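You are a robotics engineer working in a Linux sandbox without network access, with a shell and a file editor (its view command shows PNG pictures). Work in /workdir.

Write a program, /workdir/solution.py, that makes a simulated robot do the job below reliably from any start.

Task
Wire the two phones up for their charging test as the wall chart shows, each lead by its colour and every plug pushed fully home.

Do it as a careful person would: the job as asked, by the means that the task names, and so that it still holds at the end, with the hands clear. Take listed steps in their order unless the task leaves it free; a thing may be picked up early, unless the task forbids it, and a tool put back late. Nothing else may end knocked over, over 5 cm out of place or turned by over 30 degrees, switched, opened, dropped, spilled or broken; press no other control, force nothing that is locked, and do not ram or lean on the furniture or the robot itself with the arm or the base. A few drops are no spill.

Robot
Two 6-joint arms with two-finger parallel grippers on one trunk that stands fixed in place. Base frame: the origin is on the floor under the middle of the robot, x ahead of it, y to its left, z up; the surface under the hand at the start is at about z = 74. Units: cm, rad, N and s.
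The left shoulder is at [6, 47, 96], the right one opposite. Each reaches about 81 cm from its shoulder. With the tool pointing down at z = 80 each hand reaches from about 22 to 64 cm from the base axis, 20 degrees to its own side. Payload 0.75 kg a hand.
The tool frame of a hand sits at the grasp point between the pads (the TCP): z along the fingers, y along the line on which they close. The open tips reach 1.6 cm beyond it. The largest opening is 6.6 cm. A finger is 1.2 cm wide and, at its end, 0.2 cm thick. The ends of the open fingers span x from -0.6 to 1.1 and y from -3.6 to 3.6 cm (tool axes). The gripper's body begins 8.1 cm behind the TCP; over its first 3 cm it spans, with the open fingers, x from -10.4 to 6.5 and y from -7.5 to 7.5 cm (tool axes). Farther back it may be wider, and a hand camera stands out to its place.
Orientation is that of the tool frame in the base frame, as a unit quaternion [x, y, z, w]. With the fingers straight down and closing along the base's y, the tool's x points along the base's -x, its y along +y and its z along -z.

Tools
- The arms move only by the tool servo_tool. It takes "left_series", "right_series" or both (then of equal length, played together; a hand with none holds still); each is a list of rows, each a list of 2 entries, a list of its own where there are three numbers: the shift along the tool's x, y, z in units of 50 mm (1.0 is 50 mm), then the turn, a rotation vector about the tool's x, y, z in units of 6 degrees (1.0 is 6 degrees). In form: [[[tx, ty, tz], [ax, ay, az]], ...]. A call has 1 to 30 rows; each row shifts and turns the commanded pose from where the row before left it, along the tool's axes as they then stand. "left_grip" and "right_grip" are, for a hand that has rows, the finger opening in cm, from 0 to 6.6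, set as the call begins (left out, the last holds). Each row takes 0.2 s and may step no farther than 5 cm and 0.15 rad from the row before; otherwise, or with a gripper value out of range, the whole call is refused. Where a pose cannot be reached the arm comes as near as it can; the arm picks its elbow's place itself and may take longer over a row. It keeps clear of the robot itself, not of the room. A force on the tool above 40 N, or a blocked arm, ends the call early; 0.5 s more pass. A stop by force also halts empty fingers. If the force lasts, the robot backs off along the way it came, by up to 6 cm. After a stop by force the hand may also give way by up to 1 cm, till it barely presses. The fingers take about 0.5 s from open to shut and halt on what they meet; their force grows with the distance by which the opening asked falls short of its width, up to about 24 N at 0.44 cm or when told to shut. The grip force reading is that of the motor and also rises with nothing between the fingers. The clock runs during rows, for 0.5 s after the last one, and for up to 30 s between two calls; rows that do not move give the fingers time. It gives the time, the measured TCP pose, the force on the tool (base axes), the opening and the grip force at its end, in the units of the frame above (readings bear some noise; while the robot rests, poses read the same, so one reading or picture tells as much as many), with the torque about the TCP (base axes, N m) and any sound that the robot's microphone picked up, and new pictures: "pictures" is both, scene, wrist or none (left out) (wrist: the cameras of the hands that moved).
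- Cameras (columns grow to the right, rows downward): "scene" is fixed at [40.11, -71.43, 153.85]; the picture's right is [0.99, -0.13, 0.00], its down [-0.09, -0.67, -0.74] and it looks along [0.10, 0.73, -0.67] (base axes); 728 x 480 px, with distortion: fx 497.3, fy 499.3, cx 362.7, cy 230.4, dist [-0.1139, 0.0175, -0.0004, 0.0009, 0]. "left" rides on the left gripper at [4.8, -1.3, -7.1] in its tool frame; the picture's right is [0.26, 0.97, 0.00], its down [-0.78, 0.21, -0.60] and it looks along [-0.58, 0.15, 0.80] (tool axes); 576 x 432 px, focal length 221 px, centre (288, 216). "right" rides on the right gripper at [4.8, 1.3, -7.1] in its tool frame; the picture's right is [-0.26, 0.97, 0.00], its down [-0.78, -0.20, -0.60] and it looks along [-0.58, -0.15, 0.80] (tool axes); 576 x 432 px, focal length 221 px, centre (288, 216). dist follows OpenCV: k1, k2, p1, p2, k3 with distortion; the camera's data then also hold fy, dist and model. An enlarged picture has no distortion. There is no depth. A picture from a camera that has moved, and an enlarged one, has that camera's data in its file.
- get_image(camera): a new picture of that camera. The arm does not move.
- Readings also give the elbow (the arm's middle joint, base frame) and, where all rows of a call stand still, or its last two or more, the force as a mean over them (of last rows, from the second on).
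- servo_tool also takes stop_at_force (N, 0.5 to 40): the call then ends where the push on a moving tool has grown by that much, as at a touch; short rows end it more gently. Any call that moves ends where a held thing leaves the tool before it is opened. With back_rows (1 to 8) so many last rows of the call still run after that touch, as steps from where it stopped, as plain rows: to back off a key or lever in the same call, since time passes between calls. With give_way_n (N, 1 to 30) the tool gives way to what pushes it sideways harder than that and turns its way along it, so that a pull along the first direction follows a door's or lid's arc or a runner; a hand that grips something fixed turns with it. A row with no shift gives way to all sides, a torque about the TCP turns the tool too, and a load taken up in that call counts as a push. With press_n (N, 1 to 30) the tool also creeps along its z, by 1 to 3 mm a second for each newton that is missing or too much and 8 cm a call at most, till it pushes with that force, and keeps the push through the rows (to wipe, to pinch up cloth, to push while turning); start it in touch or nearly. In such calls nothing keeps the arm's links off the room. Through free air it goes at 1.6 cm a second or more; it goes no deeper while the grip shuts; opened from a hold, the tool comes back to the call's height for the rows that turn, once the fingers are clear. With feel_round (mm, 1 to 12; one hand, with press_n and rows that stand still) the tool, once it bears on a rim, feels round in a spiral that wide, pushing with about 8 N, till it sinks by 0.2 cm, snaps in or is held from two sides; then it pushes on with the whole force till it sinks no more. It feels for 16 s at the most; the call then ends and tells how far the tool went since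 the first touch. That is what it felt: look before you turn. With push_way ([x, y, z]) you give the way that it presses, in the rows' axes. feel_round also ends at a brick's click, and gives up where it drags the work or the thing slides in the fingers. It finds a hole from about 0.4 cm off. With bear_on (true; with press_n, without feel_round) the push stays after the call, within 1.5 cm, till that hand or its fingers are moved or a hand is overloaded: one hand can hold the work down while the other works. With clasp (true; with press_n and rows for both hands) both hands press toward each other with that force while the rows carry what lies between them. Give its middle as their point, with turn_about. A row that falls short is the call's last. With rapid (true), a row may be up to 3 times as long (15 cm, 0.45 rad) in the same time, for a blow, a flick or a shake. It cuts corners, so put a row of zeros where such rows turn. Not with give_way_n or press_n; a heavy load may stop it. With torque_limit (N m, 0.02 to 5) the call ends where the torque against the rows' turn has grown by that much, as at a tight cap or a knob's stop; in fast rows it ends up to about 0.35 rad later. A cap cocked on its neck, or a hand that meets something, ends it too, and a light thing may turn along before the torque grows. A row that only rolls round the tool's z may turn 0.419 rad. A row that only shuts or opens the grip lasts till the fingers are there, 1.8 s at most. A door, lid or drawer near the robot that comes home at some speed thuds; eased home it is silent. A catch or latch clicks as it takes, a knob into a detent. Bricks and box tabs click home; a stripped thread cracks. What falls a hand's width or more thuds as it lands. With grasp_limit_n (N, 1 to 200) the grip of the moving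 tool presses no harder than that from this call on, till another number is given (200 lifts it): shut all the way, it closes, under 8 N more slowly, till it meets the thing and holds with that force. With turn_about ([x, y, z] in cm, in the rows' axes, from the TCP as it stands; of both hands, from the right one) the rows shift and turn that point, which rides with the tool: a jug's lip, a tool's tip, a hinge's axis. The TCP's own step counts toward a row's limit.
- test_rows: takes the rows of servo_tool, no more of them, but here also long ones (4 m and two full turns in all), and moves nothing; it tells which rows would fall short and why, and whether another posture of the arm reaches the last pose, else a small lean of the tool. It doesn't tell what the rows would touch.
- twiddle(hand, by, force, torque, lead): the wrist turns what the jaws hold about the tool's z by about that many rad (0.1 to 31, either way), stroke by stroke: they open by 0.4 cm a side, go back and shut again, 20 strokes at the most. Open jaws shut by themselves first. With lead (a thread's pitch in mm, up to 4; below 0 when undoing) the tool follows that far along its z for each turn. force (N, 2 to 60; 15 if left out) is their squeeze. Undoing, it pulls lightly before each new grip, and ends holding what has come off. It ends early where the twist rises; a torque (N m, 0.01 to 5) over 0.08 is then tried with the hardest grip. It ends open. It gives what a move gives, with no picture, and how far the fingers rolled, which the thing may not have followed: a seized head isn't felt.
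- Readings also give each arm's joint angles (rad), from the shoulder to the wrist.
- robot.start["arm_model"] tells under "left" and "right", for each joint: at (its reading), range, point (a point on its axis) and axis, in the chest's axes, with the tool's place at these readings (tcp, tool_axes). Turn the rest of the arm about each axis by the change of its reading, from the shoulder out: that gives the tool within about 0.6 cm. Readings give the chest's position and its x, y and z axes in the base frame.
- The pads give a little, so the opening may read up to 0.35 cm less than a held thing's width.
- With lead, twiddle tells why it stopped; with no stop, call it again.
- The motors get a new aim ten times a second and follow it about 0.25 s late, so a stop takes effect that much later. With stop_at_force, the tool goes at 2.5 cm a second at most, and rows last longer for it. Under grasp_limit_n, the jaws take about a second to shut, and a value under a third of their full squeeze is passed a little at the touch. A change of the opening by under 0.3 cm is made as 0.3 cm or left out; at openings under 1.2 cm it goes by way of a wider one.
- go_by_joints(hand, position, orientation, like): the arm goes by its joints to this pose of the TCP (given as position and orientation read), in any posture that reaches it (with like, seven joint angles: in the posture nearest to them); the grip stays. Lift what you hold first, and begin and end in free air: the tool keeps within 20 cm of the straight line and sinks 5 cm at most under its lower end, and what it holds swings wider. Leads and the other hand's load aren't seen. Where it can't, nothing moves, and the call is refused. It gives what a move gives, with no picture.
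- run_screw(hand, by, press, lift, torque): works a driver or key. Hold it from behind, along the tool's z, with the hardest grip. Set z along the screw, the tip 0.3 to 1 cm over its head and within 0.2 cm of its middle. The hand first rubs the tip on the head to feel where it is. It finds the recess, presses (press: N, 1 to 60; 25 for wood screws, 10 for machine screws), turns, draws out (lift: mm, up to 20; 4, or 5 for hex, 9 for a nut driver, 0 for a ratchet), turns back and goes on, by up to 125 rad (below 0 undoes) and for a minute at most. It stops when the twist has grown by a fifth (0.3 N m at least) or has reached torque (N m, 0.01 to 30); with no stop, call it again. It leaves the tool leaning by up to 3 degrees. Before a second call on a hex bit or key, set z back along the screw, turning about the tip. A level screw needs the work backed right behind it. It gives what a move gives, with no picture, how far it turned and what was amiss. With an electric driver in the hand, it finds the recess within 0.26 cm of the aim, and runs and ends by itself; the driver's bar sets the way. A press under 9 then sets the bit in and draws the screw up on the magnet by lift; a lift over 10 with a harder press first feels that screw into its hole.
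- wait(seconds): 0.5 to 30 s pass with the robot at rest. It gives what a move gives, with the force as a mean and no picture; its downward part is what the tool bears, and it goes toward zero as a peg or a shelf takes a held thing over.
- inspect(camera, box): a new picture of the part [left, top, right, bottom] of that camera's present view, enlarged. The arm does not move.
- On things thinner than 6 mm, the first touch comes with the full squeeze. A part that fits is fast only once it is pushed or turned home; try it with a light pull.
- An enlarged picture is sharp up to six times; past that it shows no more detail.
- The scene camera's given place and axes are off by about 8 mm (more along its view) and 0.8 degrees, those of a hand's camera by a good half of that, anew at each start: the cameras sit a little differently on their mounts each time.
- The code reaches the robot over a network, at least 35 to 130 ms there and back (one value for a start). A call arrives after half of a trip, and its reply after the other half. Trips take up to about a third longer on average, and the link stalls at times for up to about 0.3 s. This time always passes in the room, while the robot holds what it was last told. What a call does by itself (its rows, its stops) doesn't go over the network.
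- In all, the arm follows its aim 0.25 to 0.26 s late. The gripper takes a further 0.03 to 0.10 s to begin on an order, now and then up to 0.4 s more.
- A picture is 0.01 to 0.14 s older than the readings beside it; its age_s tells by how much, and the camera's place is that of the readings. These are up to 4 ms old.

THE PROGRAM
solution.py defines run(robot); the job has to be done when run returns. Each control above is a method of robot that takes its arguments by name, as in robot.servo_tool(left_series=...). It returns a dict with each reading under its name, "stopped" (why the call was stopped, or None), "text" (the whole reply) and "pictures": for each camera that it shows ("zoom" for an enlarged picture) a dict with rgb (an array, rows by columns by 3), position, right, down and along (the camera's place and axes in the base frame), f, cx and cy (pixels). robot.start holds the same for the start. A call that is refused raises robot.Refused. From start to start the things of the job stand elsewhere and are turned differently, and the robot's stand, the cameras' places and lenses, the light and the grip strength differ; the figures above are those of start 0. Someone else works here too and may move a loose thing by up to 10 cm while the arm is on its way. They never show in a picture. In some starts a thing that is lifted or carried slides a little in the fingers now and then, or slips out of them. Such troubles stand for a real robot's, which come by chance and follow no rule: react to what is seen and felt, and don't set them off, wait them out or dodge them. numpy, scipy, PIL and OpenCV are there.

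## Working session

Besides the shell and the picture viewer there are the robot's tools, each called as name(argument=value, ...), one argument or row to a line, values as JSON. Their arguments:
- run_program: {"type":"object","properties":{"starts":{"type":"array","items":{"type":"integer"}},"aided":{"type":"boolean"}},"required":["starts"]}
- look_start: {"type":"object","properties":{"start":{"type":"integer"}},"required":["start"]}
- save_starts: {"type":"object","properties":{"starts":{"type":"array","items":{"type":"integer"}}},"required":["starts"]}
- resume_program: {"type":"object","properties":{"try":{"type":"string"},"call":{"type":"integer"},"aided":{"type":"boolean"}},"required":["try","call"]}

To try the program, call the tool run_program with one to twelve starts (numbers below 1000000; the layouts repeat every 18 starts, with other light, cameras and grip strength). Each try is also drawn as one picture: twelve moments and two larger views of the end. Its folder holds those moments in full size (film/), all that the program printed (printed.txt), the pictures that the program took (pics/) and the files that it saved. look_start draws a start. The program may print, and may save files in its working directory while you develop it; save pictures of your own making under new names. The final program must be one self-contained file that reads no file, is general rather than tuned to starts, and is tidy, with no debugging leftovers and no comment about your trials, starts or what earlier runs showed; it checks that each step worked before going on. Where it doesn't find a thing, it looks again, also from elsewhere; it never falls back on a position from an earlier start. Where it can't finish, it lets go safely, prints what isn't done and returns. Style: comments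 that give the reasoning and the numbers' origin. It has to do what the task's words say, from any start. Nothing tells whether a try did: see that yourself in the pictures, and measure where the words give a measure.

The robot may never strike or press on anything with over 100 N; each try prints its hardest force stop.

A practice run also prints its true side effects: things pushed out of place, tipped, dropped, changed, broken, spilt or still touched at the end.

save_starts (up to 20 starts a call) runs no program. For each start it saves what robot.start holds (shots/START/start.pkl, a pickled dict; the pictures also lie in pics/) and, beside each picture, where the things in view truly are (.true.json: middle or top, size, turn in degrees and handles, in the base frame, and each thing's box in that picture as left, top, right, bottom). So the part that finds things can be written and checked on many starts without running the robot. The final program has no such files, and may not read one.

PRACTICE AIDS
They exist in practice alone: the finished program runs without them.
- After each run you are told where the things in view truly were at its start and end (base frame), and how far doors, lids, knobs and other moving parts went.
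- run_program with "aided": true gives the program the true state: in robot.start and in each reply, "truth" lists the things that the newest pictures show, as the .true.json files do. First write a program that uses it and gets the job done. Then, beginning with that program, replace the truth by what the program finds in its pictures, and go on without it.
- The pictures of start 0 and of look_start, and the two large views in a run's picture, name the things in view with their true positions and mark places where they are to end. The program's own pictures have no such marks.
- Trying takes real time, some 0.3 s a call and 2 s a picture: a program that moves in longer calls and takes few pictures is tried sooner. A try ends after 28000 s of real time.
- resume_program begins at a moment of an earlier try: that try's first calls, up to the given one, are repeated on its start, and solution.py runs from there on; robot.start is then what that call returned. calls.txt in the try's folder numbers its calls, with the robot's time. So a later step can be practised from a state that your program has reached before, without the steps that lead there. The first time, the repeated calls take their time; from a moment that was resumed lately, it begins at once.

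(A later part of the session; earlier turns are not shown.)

```bash
cd /workdir && wc -l src/*.py solution.py && cat src/60_job.py
```

```text
   115 src/10_geom.py
   251 src/20_view.py
   192 src/30_shapes.py
   168 src/35_finding.py
   183 src/38_bench.py
   304 src/40_arm.py
   573 src/50_hand.py
   200 src/55_overview.py
   335 src/60_job.py
  2286 solution.py
  4607 total


# ---------------------------------------------------------------------------
# The job.
# ---------------------------------------------------------------------------


def wall_chart(supply, meter, holder):
    """The leads' ends in pairs, each with its socket."""
    ends = [End("red", BANANA, meter, "PLUS"), End("red", BANANA, supply, "PLUS"),
            End("black", BANANA, supply, "MINUS"), End("black", BANANA, meter, "MINUS"),
            End("blue", WIDE, meter, "OUT B"), End("blue", SMALL, holder, "blue phone"),
            End("white", WIDE, meter, "OUT A"), End("white", SMALL, holder, "white phone")]
    for index, end in enumerate(ends):
        end.partner = ends[index ^ 1]
    # The two USB leads have to cross. In this order the white one stays on top, and they do not get linked.
    for earlier, later in ((4, 6), (6, 5), (5, 7)):
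        ends[later].after = ends[earlier]
    return ends


def fit_offsets(hands, devices, sightings):
    """Set the joints' offsets and the devices' poses so that the sightings agree. Gives how far each still misses.

    The joints read up to 6 degrees wrong, which puts the hand up to 4 cm off.
    But the devices stand still and level on the table, whichever hand sees
    them from wherever. A sighting is (hand, device, told pose, joint readings,
    device's pose in the tool's frame), and should be good to 0.2 cm and 0.7 degrees.
    """
    def misses(values):
        for hand, offsets in zip(hands, values[:12].reshape(2, 6)):
            hand.set_offsets(offsets)
        for device, (x, y, degrees) in zip(devices, values[12:].reshape(-1, 3)):
            device.pose = upright(x, y, TABLE, degrees)
        return np.array([twist(inverse(device.pose @ middle) @ told @ hand.chain.slant(angles) @ seen @ middle)
                         for hand, device, told, angles, seen in sightings]) / spread(0.2, 0.7)

    middle = shift(z=4)
    first = np.r_[np.zeros(12), np.ravel([(*device.pose[:2, 3], heading(device.pose)) for device in devices])]
    best = least_squares(lambda values: np.r_[values[:12] / np.radians(3), misses(values).ravel()], first,
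                         loss="soft_l1", x_scale="jac").x
    return np.abs(misses(best)).max(1)


# The hand's (pitch, yaw, roll) in degrees for sighting the meter and its own device, spread over those of the work.
METER_SIGHTS = ((48, -20, 0), (72, 0, 0), (58, 15, -25), (60, -25, 30))
OWN_SIGHTS = ((46, 0, 0), (64, -20, 20))
MOST_SETBACKS = 6


class Job:
    def __init__(self, robot):
        self.devices = supply, self.meter, holder = [Device(name) for name in ("supply", "meter", "holder")]
        self.ends = wall_chart(*self.devices)
        self.hands = left, right = [Hand(robot, side, self.devices) for side in ("left", "right")]
        left.twin, right.twin = right, left
        # Each hand watches over the leads between the meter and the device on its own side.
        self.own = {left: supply, right: holder}
        self.watcher = right  # the hand on whose side the work goes on
        self.calibrated = False
        self.end = None  # the end in hand

    def use(self, hand):
        """Only one arm moves about over the bench at a time."""
        hand.twin.park()
        hand.parked = False
        return hand

    def waiting(self):
        return [end for end in self.ends if not end.home and end.setbacks < MOST_SETBACKS]

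    # -- Finding --------------------------------------------------------------

    def calibrate(self):
        """Find the devices and the arms' offsets, and once more if the sightings do not agree."""
        for _ in range(2):
            sightings = []
            for hand in self.hands:
                self.use(hand).survey([self.meter, self.own[hand]])
                for device, sights in ((self.meter, METER_SIGHTS), (self.own[hand], OWN_SIGHTS)):
                    seen = [hand.sight(device, *angles) for angles in sights if device.sure]
                    sightings += [(hand, device, *sighting) for sighting in seen if sighting]
            self.survey()
            note_sightings(self, sightings)  #dev
            if all(sum(sighting[0] is hand for sighting in sightings) >= 3 for hand in self.hands):
                misses = fit_offsets(self.hands, self.devices, sightings)
                note(None, "CALIBRATED", misses, *(np.degrees(hand.chain.offsets) for hand in self.hands), *(six(d.pose) for d in self.devices))  #dev
                self.calibrated = np.percentile(misses, 80) < 3.5
                if self.calibrated:
                    return
        raise Setback("the devices cannot be made out well enough")

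    def survey(self):
        """Find the devices that are in doubt. What the nearer hand cannot find, the other looks for."""
        for anything in (False, True):
            for hand in (self.watcher, self.watcher.twin):
                missing = [device for device in self.devices
                           if not device.sure and (anything or device in (self.meter, self.own[hand]))]
                if missing:
                    self.use(hand).survey(missing)
        for device in self.devices:
            if device.pose is None:
                raise Setback(f"the {device.name} is not to be seen")
            device.level()
            device.sure = True

    # -- Choosing -------------------------------------------------------------

    def options(self, hand):
        """The ends on this hand's side that are due and whose plugs it sees: (hindrance, end, overview)."""
        waiting = self.waiting()
        ends = [end for end in waiting if end.wing == hand.sign and end.after not in waiting]
        if not ends:
            return []
        overview = Overview(self.use(hand), self.ends, (self.meter.pose + self.own[hand].pose)[1, 3] / 2)
        seen = [end for end in ends if end in overview.plugs]
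        note(hand, "OPTIONS", [(e.colour, e.device.name, int(overview.hindrance(e))) for e in seen])  #dev
        for end in ends if not seen else ():
            end.setbacks += 2
            end.trouble = "the plug is not to be seen"
            # It may have stayed in the socket's mouth at the last try. The check at the end will show that.
            end.home = end.hand is not None and end.setbacks < MOST_SETBACKS
        return [(overview.hindrance(end) + 0.6 * end.setbacks, end, overview) for end in seen]

    def ways(self, hand, end):
        """The ways in which this hand can put this end in, with the other one's help at the meter.

        Each is (merit, pitch, roll), the best first. Under 40 degrees of pitch
        the hand's camera would sweep the table.
        """
        ways, helper = [], hand.twin
        holds = helper.holds(self.meter) if end.device is self.meter else None
        for end.roll in (0, -15, 15, -30, 30) if end.shape.round else (0,):
            for pitch in range(40, 77, 6):
                merit = hand.putting_merit(end, pitch)
                if merit > 0 and holds:
                    hold_merit, _ = helper.best_hold(end, end.socket() @ end.grip(pitch), holds)
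                    merit = np.sqrt(merit) * (0.1 + hold_merit)
                if merit > 0:
                    ways.append((merit, pitch, end.roll))
        end.roll = 0
        return sorted(ways, reverse=True)

    def best_way(self, end, ways, plug):
        """Of both hands' ways, the best for a plug that lies at `plug`: (merit, hand, pitch, roll)."""
        best = (0.0, None, 0, 0)
        for hand in self.hands:
            takings = {}
            for merit, pitch, roll in ways[hand]:
                if merit > best[0]:
                    if pitch not in takings:
                        takings[pitch] = np.sqrt(max(0.0, hand.taking_merit(plug @ end.grip(pitch))))
                    if merit * takings[pitch] > best[0]:
                        best = (merit * takings[pitch], hand, pitch, roll)
        return best

    # -- Doing ----------------------------------------------------------------

    def seat(self, hand, end, push):
        """Run `push` on the held plug, with the other hand on the meter if it goes there, and let go."""
        end.hand, helper, hold = hand, hand.twin, None
        if end.device is self.meter:
            _, hold = helper.best_hold(end, end.socket() @ inverse(hand.held), helper.holds(self.meter))
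        try:
            if hold is not None:
                helper.hold_down(hold)
            push(end)
            end.home = True
        finally:
            hand.relax()
            if not end.home:
                hand.draw_out(end)
            if hold is not None:
                helper.release()
        hand.let_go(end)

    def plug_in(self, hand, end, overview):
        plug = overview.plugs[end]
        try:
            plug = self.use(hand).grasp(end, plug, end.pitch)
            hand.lift()
            hand.check_grip(end)
            hand.bring(end)
            self.seat(hand, end, hand.put_in)
        finally:
            if hand.held is not None:
                # A bare spot gives the next try a better start.
                hand.put_down(end, next((place for place in overview.spots_for(end, 0)
                                         if hand.taking_merit(place @ end.grip(end.pitch)) > 0.1), plug))

    def lay_aside(self, end, overview, places, will_do=lambda place: True):
        """Move a plug to the first of these places that will do, with whichever hand can."""
        self.end, plug = end, overview.plugs[end]
        end.moves += 1
        # Upright fingers have their whole ends at one height, which a high grip needs.
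        high = overview.crowded[end] or end.snagged
        pitches = (82, 72, 87, 64, 56, 48, 40) if high else (64, 56, 76, 85, 48, 40)
        grips = [(hand, pitch) for hand in (overview.hand, overview.hand.twin) for pitch in pitches
                 if end.fumbles < 2 and hand.taking_merit(plug @ end.grip(pitch)) > 0.05]
        for place in filter(will_do, places):
            for hand, pitch in grips:
                if hand.taking_merit(place @ end.grip(pitch)) > 0.1:
                    note(hand, "ASIDE", end, six(plug), six(place), pitch, high)  #dev
                    try:
                        self.use(hand).grasp(end, plug, pitch, high)
                        hand.lift(3.0 if high else 0.0)
                    finally:
                        if hand.held is not None:
                            hand.put_down(end, place)
                    return
        if grips:
            raise Setback("there is no place to lay the plug aside")
        self.draw_aside(end, overview)

    def draw_aside(self, end, overview):
        """Move a plug by its cord, where the mat is bare on both sides of that."""
        end.fumbles, plug = 0, levelled(overview.plugs[end])

        def room(behind):
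            fingers = carry(plug, spots(-behind - np.array([1.8, 2.6]), (-1.3, 1.3), 0))
            return min(0.5, overview.plan.room(fingers).min())
        for behind, pitch in itertools.product(sorted((3, 5, 7), key=room, reverse=True), (56, 72)):
            grip = shift(x=-behind) @ end.grip(pitch)
            for hand in (overview.hand, overview.hand.twin):
                if hand.taking_merit(plug @ grip) > 0.05:
                    note(hand, "DRAW", end, six(plug), six(grip), [room(b) for b in (3, 5, 7)])  #dev
                    return self.use(hand).draw_back(end, plug, grip)
        raise Setback("the plug cannot be reached")

    def connect(self, end, overview):
        """Put this end's plug in, or else clear the way for that."""
        self.end, covered, tangle = end, overview.covered_by(end), overview.tangle()
        if tangle:
            upper, past = tangle
            return self.lay_aside(upper, overview, overview.spots_for(upper, 0, past=past))
        if overview.hemmed_in(end):
            return self.lay_aside(end, overview, overview.spots_for(end, 0))
        if covered:
            return self.lay_aside(covered[0], overview, overview.spots_for(covered[0], 0, (end, end.partner)))
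        ways = {hand: self.ways(hand, end) for hand in self.hands}
        ideal = max((way[0] for way in sum(ways.values(), [])), default=0)
        merit, hand, end.pitch, end.roll = self.best_way(end, ways, overview.plugs[end])
        note(overview.hand, "PLAN", end, merit, hand and hand.side, end.pitch, end.roll, ideal)  #dev
        # A way that is far worse than the ideal one is not worth the move that it saves.
        if merit > 0.4 * ideal / (1 + end.moves):
            return self.plug_in(hand, end, overview)
        if not ideal or end.moves > 4:
            raise Setback("the socket cannot be reached with the plug")
        end.roll = 0

        def will_do(place):
            # Let go, the plug swings away from its partner by up to 40 degrees as the lead straightens.
            swung = place @ turn("z", 35 * overview.side(end))
            return all(self.best_way(end, ways, plug)[0] > 0.5 * ideal for plug in (place, swung))
        return self.lay_aside(end, overview, overview.spots_for(end, 1), will_do)

    def step(self):
        """Do the least hindered end, staying on one side of the bench while that goes well."""
        if not self.calibrated:
            self.calibrate()
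        self.survey()
        options = []
        for hand in (self.watcher, self.watcher.twin):
            if not any(option[0] == 0 for option in options):
                options += self.options(hand)
        if options:
            least, end, overview = min(options, key=lambda option: option[0])
            # A plug creeps when its partner is moved, so of the two the one nearer to another cord goes first.
            pair = [other for hindrance, other, _ in options if hindrance == least and other.colour == end.colour]
            if len(pair) > 1: note(overview.hand, "PAIR", [(e.colour, e.device.name, round(float(overview.leeway(e)), 1)) for e in pair])  #dev
            self.watcher = overview.hand
            self.connect(min(pair, key=overview.leeway), overview)

    def check(self, end):
        """Look whether this plug is still home and square, and push it home again if it is not. True if it was."""
        self.survey()
        self.end, hand = end, self.use(end.hand)
        depths = []
        for seen in (hand.see_seated(end, nearer) for nearer in (0, 3)):
            if seen is not None:
                # The depth is seen to 0.1 cm, and a cord's pull leans a USB plug that is home by some degrees.
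                if seen[0, 3] > -0.15 and seen[0, 0] > np.cos(np.radians(9)):
                    return True
                depths.append(seen[0, 3])
        end.trouble = "it has come loose"
        end.setbacks += 1
        if depths:
            hand.grasp_at_socket(end, np.mean(depths))
        end.home = False
        try:
            if depths:
                self.seat(hand, end, hand.put_back_in)
        finally:
            if hand.held is not None:
                hand.put_down(end, end.device.pose @ shift(-8, end.place[1, 3], end.shape.height / 2))
        return False

    def attempt(self, action, *arguments):
        """Run one step. After a setback the devices are sought anew, as one of them may have been moved."""
        self.end = None
        try:
            return action(*arguments)
        except (Setback, ValueError, cv2.error) as setback:
            # A picture that shows too little can leave a fit with nothing to solve, which counts the same.
            note(self.hands[0], "SETBACK", self.end, setback)  #dev
            for end in [self.end] if self.end else self.waiting():
                end.setbacks += 1
                end.trouble = str(setback)
            for device in self.devices:
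                device.sure = False
            return False

    def do(self):
        for _ in range(4):
            while self.waiting():
                self.attempt(self.step)
            seated = sorted((end for end in self.ends if end.home),
                            key=lambda end: (end.hand.parked, end.socket()[1, 3]))
            doubtful = [end for end in seated if not self.attempt(self.check, end)]
            if not doubtful and all(end.home for end in self.ends):
                break
            # An end that was given up gets half as many tries again, now that the others are out of its way.
            for end in self.ends:
                end.setbacks = min(end.setbacks, MOST_SETBACKS // 2)
        for hand in self.hands:
            self.attempt(hand.park)
        for end in self.ends:
            if not end.home or end in doubtful:
                print(f"Not done: {end}: {end.trouble}.")


def run(robot):
    robot = Log(robot)  #dev
    Job(robot).do()
    finish(robot)  #dev
```

```bash
cd /workdir && cat src/50_hand.py
```

```text
# ---------------------------------------------------------------------------
# A hand at work.
# ---------------------------------------------------------------------------

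DOWN = np.array([0.0, 0.0, -1.0])
PAD_GIVE = 0.1  # by so much the opening reads less than a held plug's width
CARRY_HEIGHT = 7.0  # of a plug's axis: over the plugs that are in, yet no long fall if it slips
WIGGLE = (3, -3, 3, -3)  # degrees of roll during a push, which take off some of the friction
LOOKOUT_HEIGHT = 11.0  # from here the camera sees the row of sockets under the shut fingers

# The hand as balls (x, y, z, radius) in tool axes: the fingers' backs and
# knuckles, the rail that they slide on, the two cameras and the wrist.
HAND_BALLS = np.array(
    [(-0.19 - 0.36 * back, y * (1 + 0.25 * back), 1.6 - back, 0.0) for back in range(7) for y in (-0.8, 0.8)]
    + [(x, y, -6.0, 1.9) for x in (-1, 1) for y in (-1.8, 1.8)] + [(0, y, -9.8, 2.2) for y in (-5.4, -2, 2, 5.4)]
    + [(4.8, 0, -8.5, 1.9), (-8.2, 0, -10, 2.6), (-4.5, 0, -11, 2.3), (0, 0, -13, 3.5), (0, 0, -19, 3.5)])
BULKY = HAND_BALLS[:, 3] > 0
# Points on and between the backs of the fingers, when they are open for a plug.
OPEN_FINGERS = np.array([(-0.19 - 0.36 * back, y * (1.7 + 0.33 * back), 1.6 - back)
                         for back in range(7) for y in np.linspace(-1, 1, 7)])


def hands_apart(tools, other):
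    """The gaps (cm) between a hand at each of these poses and the other one."""
    middles = carry_all(tools, HAND_BALLS[:, :3])
    return np.min([np.linalg.norm(middles - middle, axis=-1) - HAND_BALLS[:, 3] - radius
                   for middle, radius in zip(carry(other, HAND_BALLS[:, :3]), HAND_BALLS[:, 3])], axis=(0, -1))


class Hand(Arm):
    """An arm at work on the bench.

    Its readings stay some millimetres off, differently in each posture. So the
    last steps are steered by close views that hold both the plug and its goal.
    """

    def __init__(self, robot, side, devices):
        super().__init__(robot, side)
        self.find_mount(robot.start["pictures"][side])
        self.devices = devices
        self.sign = 1 if side == "left" else -1
        self.parking = shift(28, 38 * self.sign, 104) @ hand_axes(90)
        self.ready = self.chain.posture(shift(35, 15 * self.sign, 98) @ hand_axes(90), BENT)
        self.parked = False
        self.held = None  # the plug's pose in the tool's frame
        self.drag = np.zeros(6)  # the load that the joints' friction alone shows
        self.pressing = np.zeros(6)  # the force and torque last asked for
        self.way_back = []

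    # -- Getting about --------------------------------------------------------

    def go(self, *targets, **options):
        if not self.travel(*targets, **options):
            raise Setback(f"a move ended early ({self.stop})")

    def rise(self):
        """Back away from the devices and up, from wherever the hand is, to where the arm can move freely."""
        x, _, z = self.tool[:3, 3]
        if z < 92:
            back = shift(x=-min(3.0, max(0.0, x - 40))) @ self.tool
            # On the table the fingers would rake up cords.
            clear = shift(z=1.0 if z < TABLE + 3 else 0.0)
            self.move(clear @ self.tool, shift(z=1.5) @ clear @ back, shift(x=-1, z=94 - z) @ back, step=2.5)
        if self.angles[2] < STRAIGHT_ELBOW + 0.1 and self.tool[2, 3] > 92:
            self.fold(self.parking)

    def park(self):
        """Go out of the other arm's way. High up, the hand can point down only on its own side of the middle."""
        for _ in range(3):
            if not self.parked:
                self.rise()
                clear = shift(30, self.sign * max(12, self.sign * self.tool[1, 3]), 102) @ hand_axes(90)
                self.parked = self.travel(clear, self.parking, grip=FULL_OPEN)
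        if not self.parked:
            raise Setback(f"the {self.side} arm cannot get out of the way")

    def clearance(self, tools, balls=HAND_BALLS):
        """The least gap (cm) between the hand at this pose, or at each of many, and a device."""
        middles = carry_all(np.asarray(tools), balls[:, :3])
        gaps = []
        for device in self.devices:
            for box in DEVICE_BOXES[device.name]:
                outside = np.maximum(carry(inverse(device.pose), middles) @ box[:, :3].T + box[:, 3], 0)
                gaps.append(np.linalg.norm(outside, axis=-1) - balls[:, 3])
        return np.min(gaps, axis=(0, -1))

    def ease_of(self, *targets):
        """How well the arm can take these poses: 1 at best, 0 or less if it cannot."""
        worst, angles = 1.0, self.ready
        for target in targets:
            if worst > 0:
                angles = self.chain.posture(target, angles)
                worst = min(worst, self.chain.ease(angles))
        return worst

    # -- Looking --------------------------------------------------------------

    def look_from(self, x, y, z, axes):
        """Bring the camera to this place, or as near as the arm can, and give its whole view."""
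        self.rise()
        for nearer in (0, 5, 10, 15, 20):
            target = pose((x - nearer / 2, y + nearer * self.sign, z) - carry(axes, self.mount[:3, 3]), axes[:3, :3])
            if self.ease_of(target) > 0.1:
                # Hanging straight down, the hand takes a second to settle in its wrist's play, unseen by the readings.
                self.travel(target, rest=7, grip=FULL_OPEN)
                break
        return self.look()

    def look_down(self, x, y):
        """A view from high above (x, y). The camera is mounted 15 degrees askew, which the hand's roll takes out."""
        return self.look_from(x, y, 111, hand_axes(93) @ turn("z", 15 * self.sign))

    def survey(self, devices):
        """Find these devices, looking at their fronts from the likeliest place first and then from elsewhere."""
        for y in (10, 24, -4, 36, -16):
            missing = [device for device in devices if not device.sure]
            if missing:
                view = self.look_from(29, y * self.sign, 101, hand_axes(58 if y < 15 else 68))
                for device in missing:
                    device.spot(view)

    def sight(self, device, pitch, yaw, roll):
        """Measure a device with the hand turned by these angles to its front, 26 cm off, where nothing is in the way.

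        Gives the joints' readings and the device's pose in the tool's frame, or None.
        """
        device.level()
        facing = device.pose @ shift(z=4) @ turn("z", yaw * self.sign)
        eye = carry(facing @ turn("y", pitch - 10), (-26, 0, 0))
        axes = pose(axes=facing[:3, :3]) @ hand_axes(pitch) @ turn("z", roll * self.sign)
        if device.spot(self.look_from(*eye, axes)):
            view = self.look_at(carry(device.pose, DEVICE_OUTLINES[device.name].points), 1.0)
            if device.renew(view, 0.8):
                return self.told, self.angles, inverse(view.tool) @ device.pose
        return None

    def see_plug(self, end, guess, close=False):
        """Look for a plug that lies about `guess`, from over it or with the fingers `close` round it.

        Gives its pose for gripping, or None if it shows too poorly.
        """
        reach, least = (0.6, 0.7) if close else (2.0, 0.5)
        view = self.look_at(carry(guess, end.shape.box), reach + 0.4)
        # It lies flat on the table, unless a cord lifts one end, or its own cord twists it up on one edge.
        middle = (-end.shape.length / 2, 0, 0)
        guess = levelled(guess)
        guesses = turned(guess, 8, 1, "z", middle) + turned(guess, 10, 2, "y", middle)[1:]
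        rolled = [[other] for other in turned(guess, 22, 2, "x")[1:]]

        def search(groups):
            starts = end.coloured_starts(view, groups, reach)
            return best_fit(view, end.outline, starts, spread(0.3, (2, 3, 4)), 0.15, True)
        fit = search([guesses] if end.shape.round else [guesses] + rolled)
        if end.shape.round and fit.share < 0.75:
            # Beside a shadow, a square plug that lies flat has much the outline of a rolled one.
            other = search(rolled)
            fit = other if other.share > fit.share + 0.15 else fit
        keep(fit); note(self, "plug", six(fit.pose), "off", (fit.pose - guess)[:3, 3], fit.share, fit.count)  #dev
        if close and fit.in_view > 30 and fit.share < 0.3:
            raise Setback("the plug has been pushed aside")
        if fit.share < least or fit.count < 20 or fit.share < 0.9 and end.right_way_round(view, fit) is not fit:
            note(self, "no plug")  #dev
            return None
        # Its shadow makes a black plug seem lower and more tilted than the table lets it be.
        centre = carry(fit.pose, middle)
        lift = centre[2] - TABLE - end.shape.height / 2
        centre -= min(lift, 0) * (view.eye - centre) / (view.eye - centre)[2]
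        yaw, pitch, _ = Rotation.from_matrix(fit.pose[:3, :3]).as_euler("ZYX", degrees=True)
        most = np.degrees(max(lift, 0) / (end.shape.length / 2))
        tilt = turn("y", np.clip(pitch, -most, most)) @ turn("x", end.roll_for(fit.pose))
        return upright(*centre, yaw) @ tilt @ shift(x=-middle[0])

    def check_opening(self, end):
        if abs(self.opening + PAD_GIVE - end.shape.width) > 0.2:
            note(self, "opening", self.opening)  #dev
            raise Setback("the plug is not in the fingers")

    def fit_held(self, view, outline_of, starts, reach):
        """Between flat pads the plug can only slide along them and pivot."""
        trust = spread((reach, reach / 5, reach), (4 * reach, 12 * reach, 4 * reach))
        fit = best_fit(view, outline_of, starts, trust, 0.12, any_colour=True)
        keep(fit)  #dev
        change = inverse(self.held) @ inverse(view.tool) @ fit.pose  #dev
        if np.abs(twist(change) * [1, 1, 1, 3, 3, 3]).max() > 0.12 or fit.share < 0.75: note(self, "held change", six(change), fit.share, fit.count, self.opening)  #dev
        if fit.share > 0.5 and fit.count >= 12:
            self.held = inverse(view.tool) @ fit.pose
        return fit.share > 0.5

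    def find_held(self, end):
        """Measure afresh how the plug sits in the fingers, where all of its outline shows. Gives the view."""
        self.check_opening(end)
        view = self.look_at(carry(self.tool @ self.held, end.shape.box), 0.6)
        guesses = turned(view.tool @ self.held, 4, 6, "y", (-end.shape.length / 2, 0, 0))
        if not self.fit_held(view, end.outline, end.starts(view, guesses, 0.5), 0.4):
            raise Setback("the plug cannot be made out in the fingers")
        return view

    def tip(self, end):
        """The pose of the held plug's tip in the socket's frame."""
        return inverse(end.socket()) @ self.tool @ self.held @ shift(x=end.shape.tip)

    def see_socket(self, end, reach, follow=True):
        """Measure the device anew, `follow` small shifts of the held plug, and give the tip's pose."""
        self.check_opening(end)
        view = self.look_at(np.vstack([carry(self.tool @ self.held, end.shape.box), end.front()]))
        if follow and not self.fit_held(view, end.outline_at_socket, [view.tool @ self.held], 0.15):
            raise Miss("the plug has shifted in the fingers")
        end.device.renew(view, reach, (end.shape, view.tool @ self.held))
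        note(self, "tip", six(self.tip(end)), end.device.fit)  #dev
        return self.tip(end)

    def see_seated(self, end, nearer):
        """Look at a plug that was put in. Gives its pose in the socket's frame, or None if it is gone."""
        self.rise()
        lookout = shift(x=nearer) @ self.lookout(end, inverse(end.grip(end.pitch)))
        self.go(shift(z=3) @ lookout, lookout, rest=2, grip=FULL_OPEN)
        end.device.renew(self.look_at(end.front(), 1.5), 2.0)
        view = self.look_at(carry(end.socket(), end.shape.box), 2.5)
        end.device.renew(view, 0.2)
        # Its tip keeps the plug at the socket. It may stand out, and a pin lets it roll, a short tip sag or lean.
        if end.shape.round:
            play, tilts = (10, 1.5, 1.5), turned(np.eye(4), 22, 2, "x")
        else:
            play, tilts = (3, 6, 6), turned(np.eye(4), 12, 1) + turned(turn("y", -12), 12, 1)
        guesses = (end.socket() @ tilt @ shift(x=-out) for out in (0, 0.2, end.shape.tip / 2) for tilt in tilts)
        fit = best_fit(view, end.outline_at_socket, guesses, spread((0.4, 0.06, 0.06), play), 0.25, any_colour=True)
        keep(fit); note(self, "SEATED", end, six(inverse(end.socket()) @ fit.pose), fit.share, fit.count, end.device.fit)  #dev
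        return inverse(end.socket()) @ fit.pose if fit.share > 0.55 else None

    # -- Taking a plug --------------------------------------------------------

    @staticmethod
    def hover(taking):
        """Back along the fingers from a grip: the camera sees little that is straight below the hand."""
        return shift(z=2.5) @ taking @ shift(z=-6.5)

    def taking_merit(self, taking):
        """How good this pose is for taking a plug from the table: 1 at best, 0 or less if impossible."""
        merit, hover = min(1.0, self.clearance(taking) / 2.0), self.hover(taking)
        # A finger that comes down on a plug that is in, or on the first of its cord, levers it loose.
        fingers = carry(taking, OPEN_FINGERS)
        for end in (end for device in self.devices for end in device.ends if end.home):
            root = carry(end.socket(), spots(-np.arange(0.5, 6.1, 0.5), 0, 0))
            merit = min(merit, nearest(fingers[fingers[:, 2] < TABLE + 5], root).min(initial=9) - 0.7)
        return min(merit, self.ease_of(shift(z=8) @ hover, hover, taking)) if merit > 0 else 0.0

    def putting_merit(self, end, pitch):
        """The same for putting the plug in with a grip at this pitch. It sits best in the fingers at 56 degrees."""
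        grip = end.grip(pitch)
        seated = end.socket() @ grip
        # Shut on a plug that is home, the fingers are 0.7 cm from the front at best; the rest should keep 2 cm off.
        merit = min(1.0, self.clearance(seated) / 0.7, self.clearance(shift(x=-2) @ seated, HAND_BALLS[BULKY]) / 2.0)
        if merit > 0:
            merit = min(merit, self.ease_of(self.lookout(end, inverse(grip)), shift(x=-6) @ seated, seated))
        return max(0.0, merit) * (1 - abs(pitch - 56) / 80) * (1 - abs(end.roll) / 120)

    def close_on(self, end, plug, grip, gauge, way, see, leeway=0.3):
        """Come along `way` to this grip, its height right to `leeway` cm, and shut the fingers on a width in `gauge`.

        see(pose) gives the plug's pose anew.
        """
        aim = pose(-2.2 * way) @ plug @ grip
        for attempt in range(5):
            if not self.arrive(aim, way, 3.0):
                raise Setback(f"the move to the plug ended early ({self.stop})")
            plug = see(plug)
            ahead, aside, above = carry(inverse(plug) @ self.tool, FINGER_NEAR) - carry(grip, FINGER_NEAR)
            note(self, "take", np.array([ahead, aside, above]), six(inverse(plug) @ self.tool @ inverse(grip)), self.load[:3])  #dev
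< truncated lines 271-294 >
...ers over this grip on the plug that was seen at `plug`. Gives its pose anew, or None."""
        hover = self.hover(plug @ grip)
        self.rise()
        self.go(shift(z=8) @ hover, hover, rest=2, grip=end.shape.width + 1.8)
        return self.see_plug(end, plug)

    def grasp(self, end, plug, pitch, high=False):
        """Take hold of a loose plug. Gives the pose where it was.

        With a `high` grip the fingers' ends pass over a cord that lies beside it.
        """
        def see(last):
            # A black plug shows poorly between the fingers. The last sight of it then stands.
            seen = self.see_plug(end, last, close=True)
            return last if seen is None else seen
        grip = shift(z=1.2 * CORD_WIDTH * high) @ end.grip(pitch)
        end.fumbles += 1
        plug = self.come_over(end, plug, grip)
        if plug is None:
            raise Setback("the plug is not where it was")
        plug = self.close_on(end, plug, grip, end.shape.gauge, DOWN, see, 0.1 if high else 0.3)
        end.fumbles = 0
        return plug

    def draw_back(self, end, plug, grip):
        """With this grip on its cord, draw a plug that the fingers cannot take backward, and off the devices."""
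        seen = self.come_over(end, plug, grip)
        plug = plug if seen is None else levelled(seen)
        self.close_on(end, plug, grip, CORD_GAUGE, DOWN, lambda last: last)
        self.relax()
        lifted = shift(z=1.2) @ self.aim
        self.move(lifted, pose(-6 * unit(plug[:3, 0] + (0.4, 0, 0))) @ lifted, step=1.0, rest=2)
        self.let_go(end)

    def grasp_at_socket(self, end, depth):
        """Take hold of a plug whose shoulder is at this depth. Set by the socket, the fingers square the plug."""
        def see(_):
            end.device.renew(self.look_at(end.front()), 1.0)
            return end.socket() @ shift(x=depth)
        grip = end.grip(end.pitch)
        self.play([], grip=end.shape.width + 2.4, rest=2)
        # From behind, which keeps the fingers off the supply's knobs.
        way = (end.socket() @ grip)[:3, 2]
        plug = self.close_on(end, end.socket() @ shift(x=depth), grip, end.shape.gauge, way, see)
        self.relax()
        # Here it is the hand that gives way as the fingers shut.
        self.held = inverse(self.tool) @ plug

    def check_grip(self, end):
        view = self.find_held(end)
        if overlaid(view, end.shape, view.tool @ self.held):
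            raise Setback("another cord lies across the plug")

    def lift(self, back=0.0):
        """Take the gripped plug off the table, first drawing it `back` cm out from under what may lie on it."""
        self.relax()
        out = pose(-back * (self.tool @ self.held)[:3, 0]) @ self.aim
        self.move(shift(z=0.8) @ self.aim, shift(z=1.0) @ out, shift(z=3.2) @ out, step=1.0, rest=2)

    def carry_to(self, goal):
        """Carry the lifted plug to this pose of the tool, far enough back to pass the devices."""
        lift = max(0.0, TABLE + CARRY_HEIGHT - (self.tool @ self.held)[2, 3])
        balls = np.vstack([HAND_BALLS, np.r_[carry(self.held, (1.0, 0, 0)), 1.0]])
        for back in (0, 3, 6, 9):
            lifted = shift(-min(back, 3), 0, lift) @ self.tool
            between = shift(x=-back) @ displaced(lifted, difference(lifted, goal) / 2)
            way = [lifted, between, goal] if back else [lifted, goal]
            gaps = self.clearance(route(lifted, way, 2.0), balls)
            if gaps.min() > min(3.0, gaps[-1] - 0.3):
                break
        # Tipped down, the wrist stays bent where the arm would otherwise not get through.
        way = [max((tool @ turn("y", degrees) for degrees in (0, 10, 20)),
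                   key=lambda tipped: min(0.3, self.ease_of(tipped))) for tool in way[:-1]]
        self.go(*way, goal, step=2.0, rest=2)

    def let_go(self, end):
        """Open the fingers and take them up and back. Going back, the hand drifts sideways by a centimetre."""
        back = -(self.tool @ self.held)[:3, 0]
        self.play([], grip=end.shape.width + 2.4, rest=3)
        self.held = None
        self.move(pose(0.6 * back) @ shift(z=1.8) @ self.aim, pose(3.5 * back) @ shift(z=5) @ self.aim, rest=2)

    def put_down(self, end, plug):
        """Lay the held plug on the table at this pose. The fingers are opened whatever happens."""
        try:
            if self.opening > 0.3:
                lying = plug @ inverse(self.held)
                self.carry_to(shift(z=CARRY_HEIGHT - 1) @ lying)
                self.move(displaced(self.aim, difference(self.tool, shift(z=0.2) @ lying)), step=1.0, rest=2)
        finally:
            self.let_go(end)

    # -- Putting it in --------------------------------------------------------

    def lookout(self, end, held):
        return end.socket() @ shift(-end.shape.tip - 5.5, 0, LOOKOUT_HEIGHT - end.place[2, 3]) @ inverse(held)

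    def tool_at(self, end, depth, offset=(0, 0)):
        """The tool's pose with the plug square to its socket, its tip `depth` cm inside and `offset` (y, z) aside."""
        return end.socket() @ shift(depth - end.shape.tip, *offset) @ inverse(self.held)

    def approach(self, end, depth, offset=(0, 0)):
        if self.clearance(self.tool_at(end, end.shape.tip)) < 0.15:
            raise Setback("the plug has slid too far in the fingers")
        aim = displaced(self.aim, difference(self.tool, self.tool_at(end, depth, offset)))
        if not self.arrive(aim, end.socket()[:3, 0], 2.0):
            raise Setback(f"the move to the socket ended early ({self.stop})")

    def bring(self, end):
        """Carry the plug that was just lifted to 4.5 cm before its socket."""
        self.carry_to(self.lookout(end, self.held))
        self.see_socket(end, 2.0, follow=False)
        self.go(self.tool_at(end, -4.5), step=1.5)

    def slip(self, end):
        """The way (y, z of the socket) in which the tip slides over the front when it is driven against it.

        The arm is stiff along itself and soft across, so it gives way sideways.
        """
        rates = end.socket()[:3, :3].T @ self.chain.forward(self.angles)[1][:3]
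        give = rates @ (rates / STIFFNESS).T
        return unit(-give[1:, 0] / give[0, 0])

    def sweep(self, end, across):
        """Let the tip slide over the hole, `across` cm beside its middle, so that it drops in.

        The hole leaves 0.5 mm all round, less than the arm can be placed to. A
        slide finds it from 1.2 mm beside its line and anywhere along it.
        Gives the tip's pose in the socket's frame.
        """
        along = self.slip(end)
        aside = np.array([-along[1], along[0]])
        offset = across * aside - 0.28 * along
        for _ in range(6):
            # Come in by stages: the depth is the least certain of what is seen.
            first = self.tip(end)[0, 3] < -1.5
            self.approach(end, -0.9 if first else -0.45, offset)
            tip = self.see_socket(end, 0.6 if first else 0.4)
            miss = offset - tip[1:3, 3]
            if (abs(miss @ aside) < 0.1 and abs(miss @ along) < 0.16 and -0.7 < tip[0, 3] < -0.1
                    and np.abs(twist(tip)[3:]).max() < np.radians(2)):
                break
        self.drag, axes = self.load, end.socket()[:3, :3]
        steps = np.arange(0.13, 0.85 - tip[0, 3], 0.13)
        self.play([pose(axes @ (step, *(miss * min(1.0, step / 0.4)))) @ self.aim for step in steps], rest=3)
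        tip = self.see_socket(end, 0.4)
        note(self, "SWEEP", across, along, tip[:3, 3], axes.T @ (self.load - self.drag)[:3])  #dev
        if np.hypot(*tip[1:3, 3]) > 0.35 or (tip[0, 3] < 0.35 and tip[1:3, 3] @ along > 0.2):
            raise Miss("the tip slid past the hole")
        return tip

    def bear(self, point, force, wiggle=()):
        """Press with `force` (N) at `point`, beyond the joints' drag. `wiggle`: degrees to roll the wrist by, in turn.

        The readings scatter by 1.5 N, so only part of what they show amiss is made good at a time.
        """
        wanted = self.wrench(point, force)
        aim = self.sprung(self.aim, wanted - self.pressing + 0.6 * (self.pressing + self.load - self.drag))
        self.pressing = wanted
        return self.move(*(aim @ turn("z", degrees) for degrees in wiggle), aim, step=1.2, rest=3)

    def push_home(self, end, tip, enough=17):
        """Push straight, harder by steps, till the plug is heard to snap in, or is seen home under `enough` N.

        A plug snaps at 13 to 16 N, and the supply and the holder slide at about
        17. Leaning down adds to their grip on the mat.
        """
        self.pressing, self.sounds, start = self.drag - self.load, [], end.socket()
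        # By 11.5 N a tip that is in the hole has gone on by a quarter of its length; one on the rim has not.
        least = min(tip[0, 3] + 0.14 * end.shape.tip, 0.6 * end.shape.tip)
        for force in (7, 10, 11.5, 13, 14, 15, 16, 17, 18.5, 20, 22):
            # In the hole's mouth the tip is steered to the middle.
            axes = end.socket()[:3, :3]
            sideways = -axes[:, 1:] @ unit(tip[1:3, 3]) if tip[0, 3] < 0.25 else DOWN
            point = carry(end.socket(), tip[:3, 3])
            went = self.bear(point, force * axes[:, 0] + 2.0 * sideways, WIGGLE)
            if any("snap" in sound for sound in self.sounds):
                note(self, "push", force, tip[:3, 3], end.socket()[:3, :3].T @ (self.load - self.drag)[:3], True)  #dev
                # The catch takes 0.15 cm before the shoulder meets the front.
                self.bear(point, 13 * axes[:, 0] + 2.0 * DOWN, WIGGLE)
                return
            tip = self.see_socket(end, 0.5)
            slid = (inverse(start) @ end.socket())[0, 3]
            note(self, "push", force, tip[:3, 3], end.socket()[:3, :3].T @ (self.load - self.drag)[:3], "slid", slid)  #dev
            # Short of its catch, a plug stands out by 0.2 cm.
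            if force >= enough and tip[0, 3] > end.shape.tip - 0.07:
                return
            if slid > 1.0:
                raise Setback("the device slides away before the plug is home")
            if not went or (force > 11 and tip[0, 3] < least) or (force > 8 and tip[0, 3] < 0.12):
                break
        raise Miss("the plug does not go in")

    def draw_out(self, end):
        """Back off from the socket, to where the plug hangs free."""
        self.relax()
        out = min(self.tip(end)[0, 3], -3.0)
        self.move(displaced(self.aim, difference(self.tool, self.tool_at(end, out))), step=0.7, rest=2)

    def put_in(self, end):
        for across in (0, 0.1, -0.1, 0.19, -0.19):
            # From here the plug's shoulder shows against the plain front, below the socket.
            self.approach(end, -2.5)
            self.find_held(end)
            self.see_socket(end, 0.6, follow=False)
            try:
                return self.push_home(end, self.sweep(end, across))
            except Miss:
                note(self, "MISS", "")  #dev
                self.draw_out(end)
        raise Setback("the plug does not go in")

    def put_back_in(self, end):
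        """Push a loosened plug home, or else put it in anew. One that was not out past its catch makes no sound."""
        try:
            self.drag = np.zeros(6)
            self.find_held(end)
            self.push_home(end, self.see_socket(end, 0.6, follow=False), 14)
        except Miss:
            note(self, "MISS", "")  #dev
            self.draw_out(end)
            self.put_in(end)

    # -- Holding the meter down -----------------------------------------------

    def holds(self, meter):
        """Tool poses within reach that set the fingers' ends on the meter's top, and their y on the meter."""
        depth, half, height = DEVICE_SIZES["meter"]
        places = spots(np.linspace(2.5, depth - 2, 5), np.linspace(2 - half, half - 2, 9), height)
        points, shoulder = carry(meter.pose, places), self.chain.points[1]
        outward = np.degrees(np.arctan2(*(points.mean(0) - shoulder)[1::-1]))
        tools = []
        for inward, pitch, roll in spots((-15, 0, 15, 30, 45, 60), (20, 30, 42, 55), (-60, -30, 0, 30, 60)):
            axes = turn("z", outward - self.sign * inward) @ hand_axes(pitch) @ turn("z", roll)
            tools += [pose(point, axes[:3, :3]) for point in points - carry(axes, FINGER_NEAR)]
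        tools, sides = np.array(tools), np.resize(places[:, 1], len(tools))
        # The wrist is 20 cm behind the TCP; at 60.6 cm from the shoulder the elbow is straight.
        near = np.linalg.norm(tools[:, :3, 3] - 20 * tools[:, :3, 2] - shoulder, axis=1) < 59
        return tools[near], sides[near]

    def best_hold(self, end, other, holds):
        """Where to press on the meter while the other hand is at `other`: (merit up to 1, tool pose or None).

        The nearer to the plug's line, the less the meter can turn about the fingers.
        """
        tools, sides = holds
        if len(tools):
            gaps = np.minimum(hands_apart(tools, other), 1.5 + self.clearance(tools, HAND_BALLS[BULKY]))
            askew = np.abs(tools[:, 2, 1]) + np.abs(tools[:, 2, 2] + 0.67)
            merits = np.minimum(gaps, 5.0) / 5.0 * (1 - np.abs(sides - end.place[1, 3]) / 50 - askew / 5)
            for index in np.argsort(-merits)[:60]:
                if gaps[index] > 2.0 and self.ease_of(*self.hold_way(tools[index])) > 0.15:
                    self.gap = gaps[index]  #dev
                    return merits[index], tools[index]
        return 0.0, None

    def hold_way(self, tool):
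        """From its own side and from above, over the supply's top."""
        above = shift(z=4.0) @ tool
        return [shift(-3, 14 * self.sign, 10) @ above, shift(z=5) @ above @ shift(z=-3), above, tool]

    def hold_down(self, tool):
        """Set the shut fingers on the meter and press down with 20 N, which trebles its grip on the mat."""
        self.parked = False
        self.way_back = self.hold_way(tool)[-2::-1]
        self.go(*self.way_back[::-1], grip=0, rest=2)
        self.move(displaced(self.aim, difference(self.tool, shift(z=-0.4) @ tool)), step=0.7, rest=2)
        note(self, "hold touch", difference(tool, self.tool)[:3], self.load[:3], self.gap)  #dev
        self.drag, self.pressing = np.zeros(6), -self.load
        for force in (12, 20, 20):
            self.bear(carry(self.tool, FINGER_NEAR), force * DOWN)
        note(self, "hold", difference(tool, self.tool)[:3], self.load[:3])  #dev
        # Farther off its place than this, it could be in the other hand's way.
        if self.load[2] < 12 or np.linalg.norm(difference(tool, self.tool)[:3]) > 1.8:
            raise Setback("the other hand cannot hold the meter down")

    def release(self):
        self.relax()
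        self.move(shift(z=3) @ self.aim)
        self.parked = self.travel(*self.way_back, self.parking)
```

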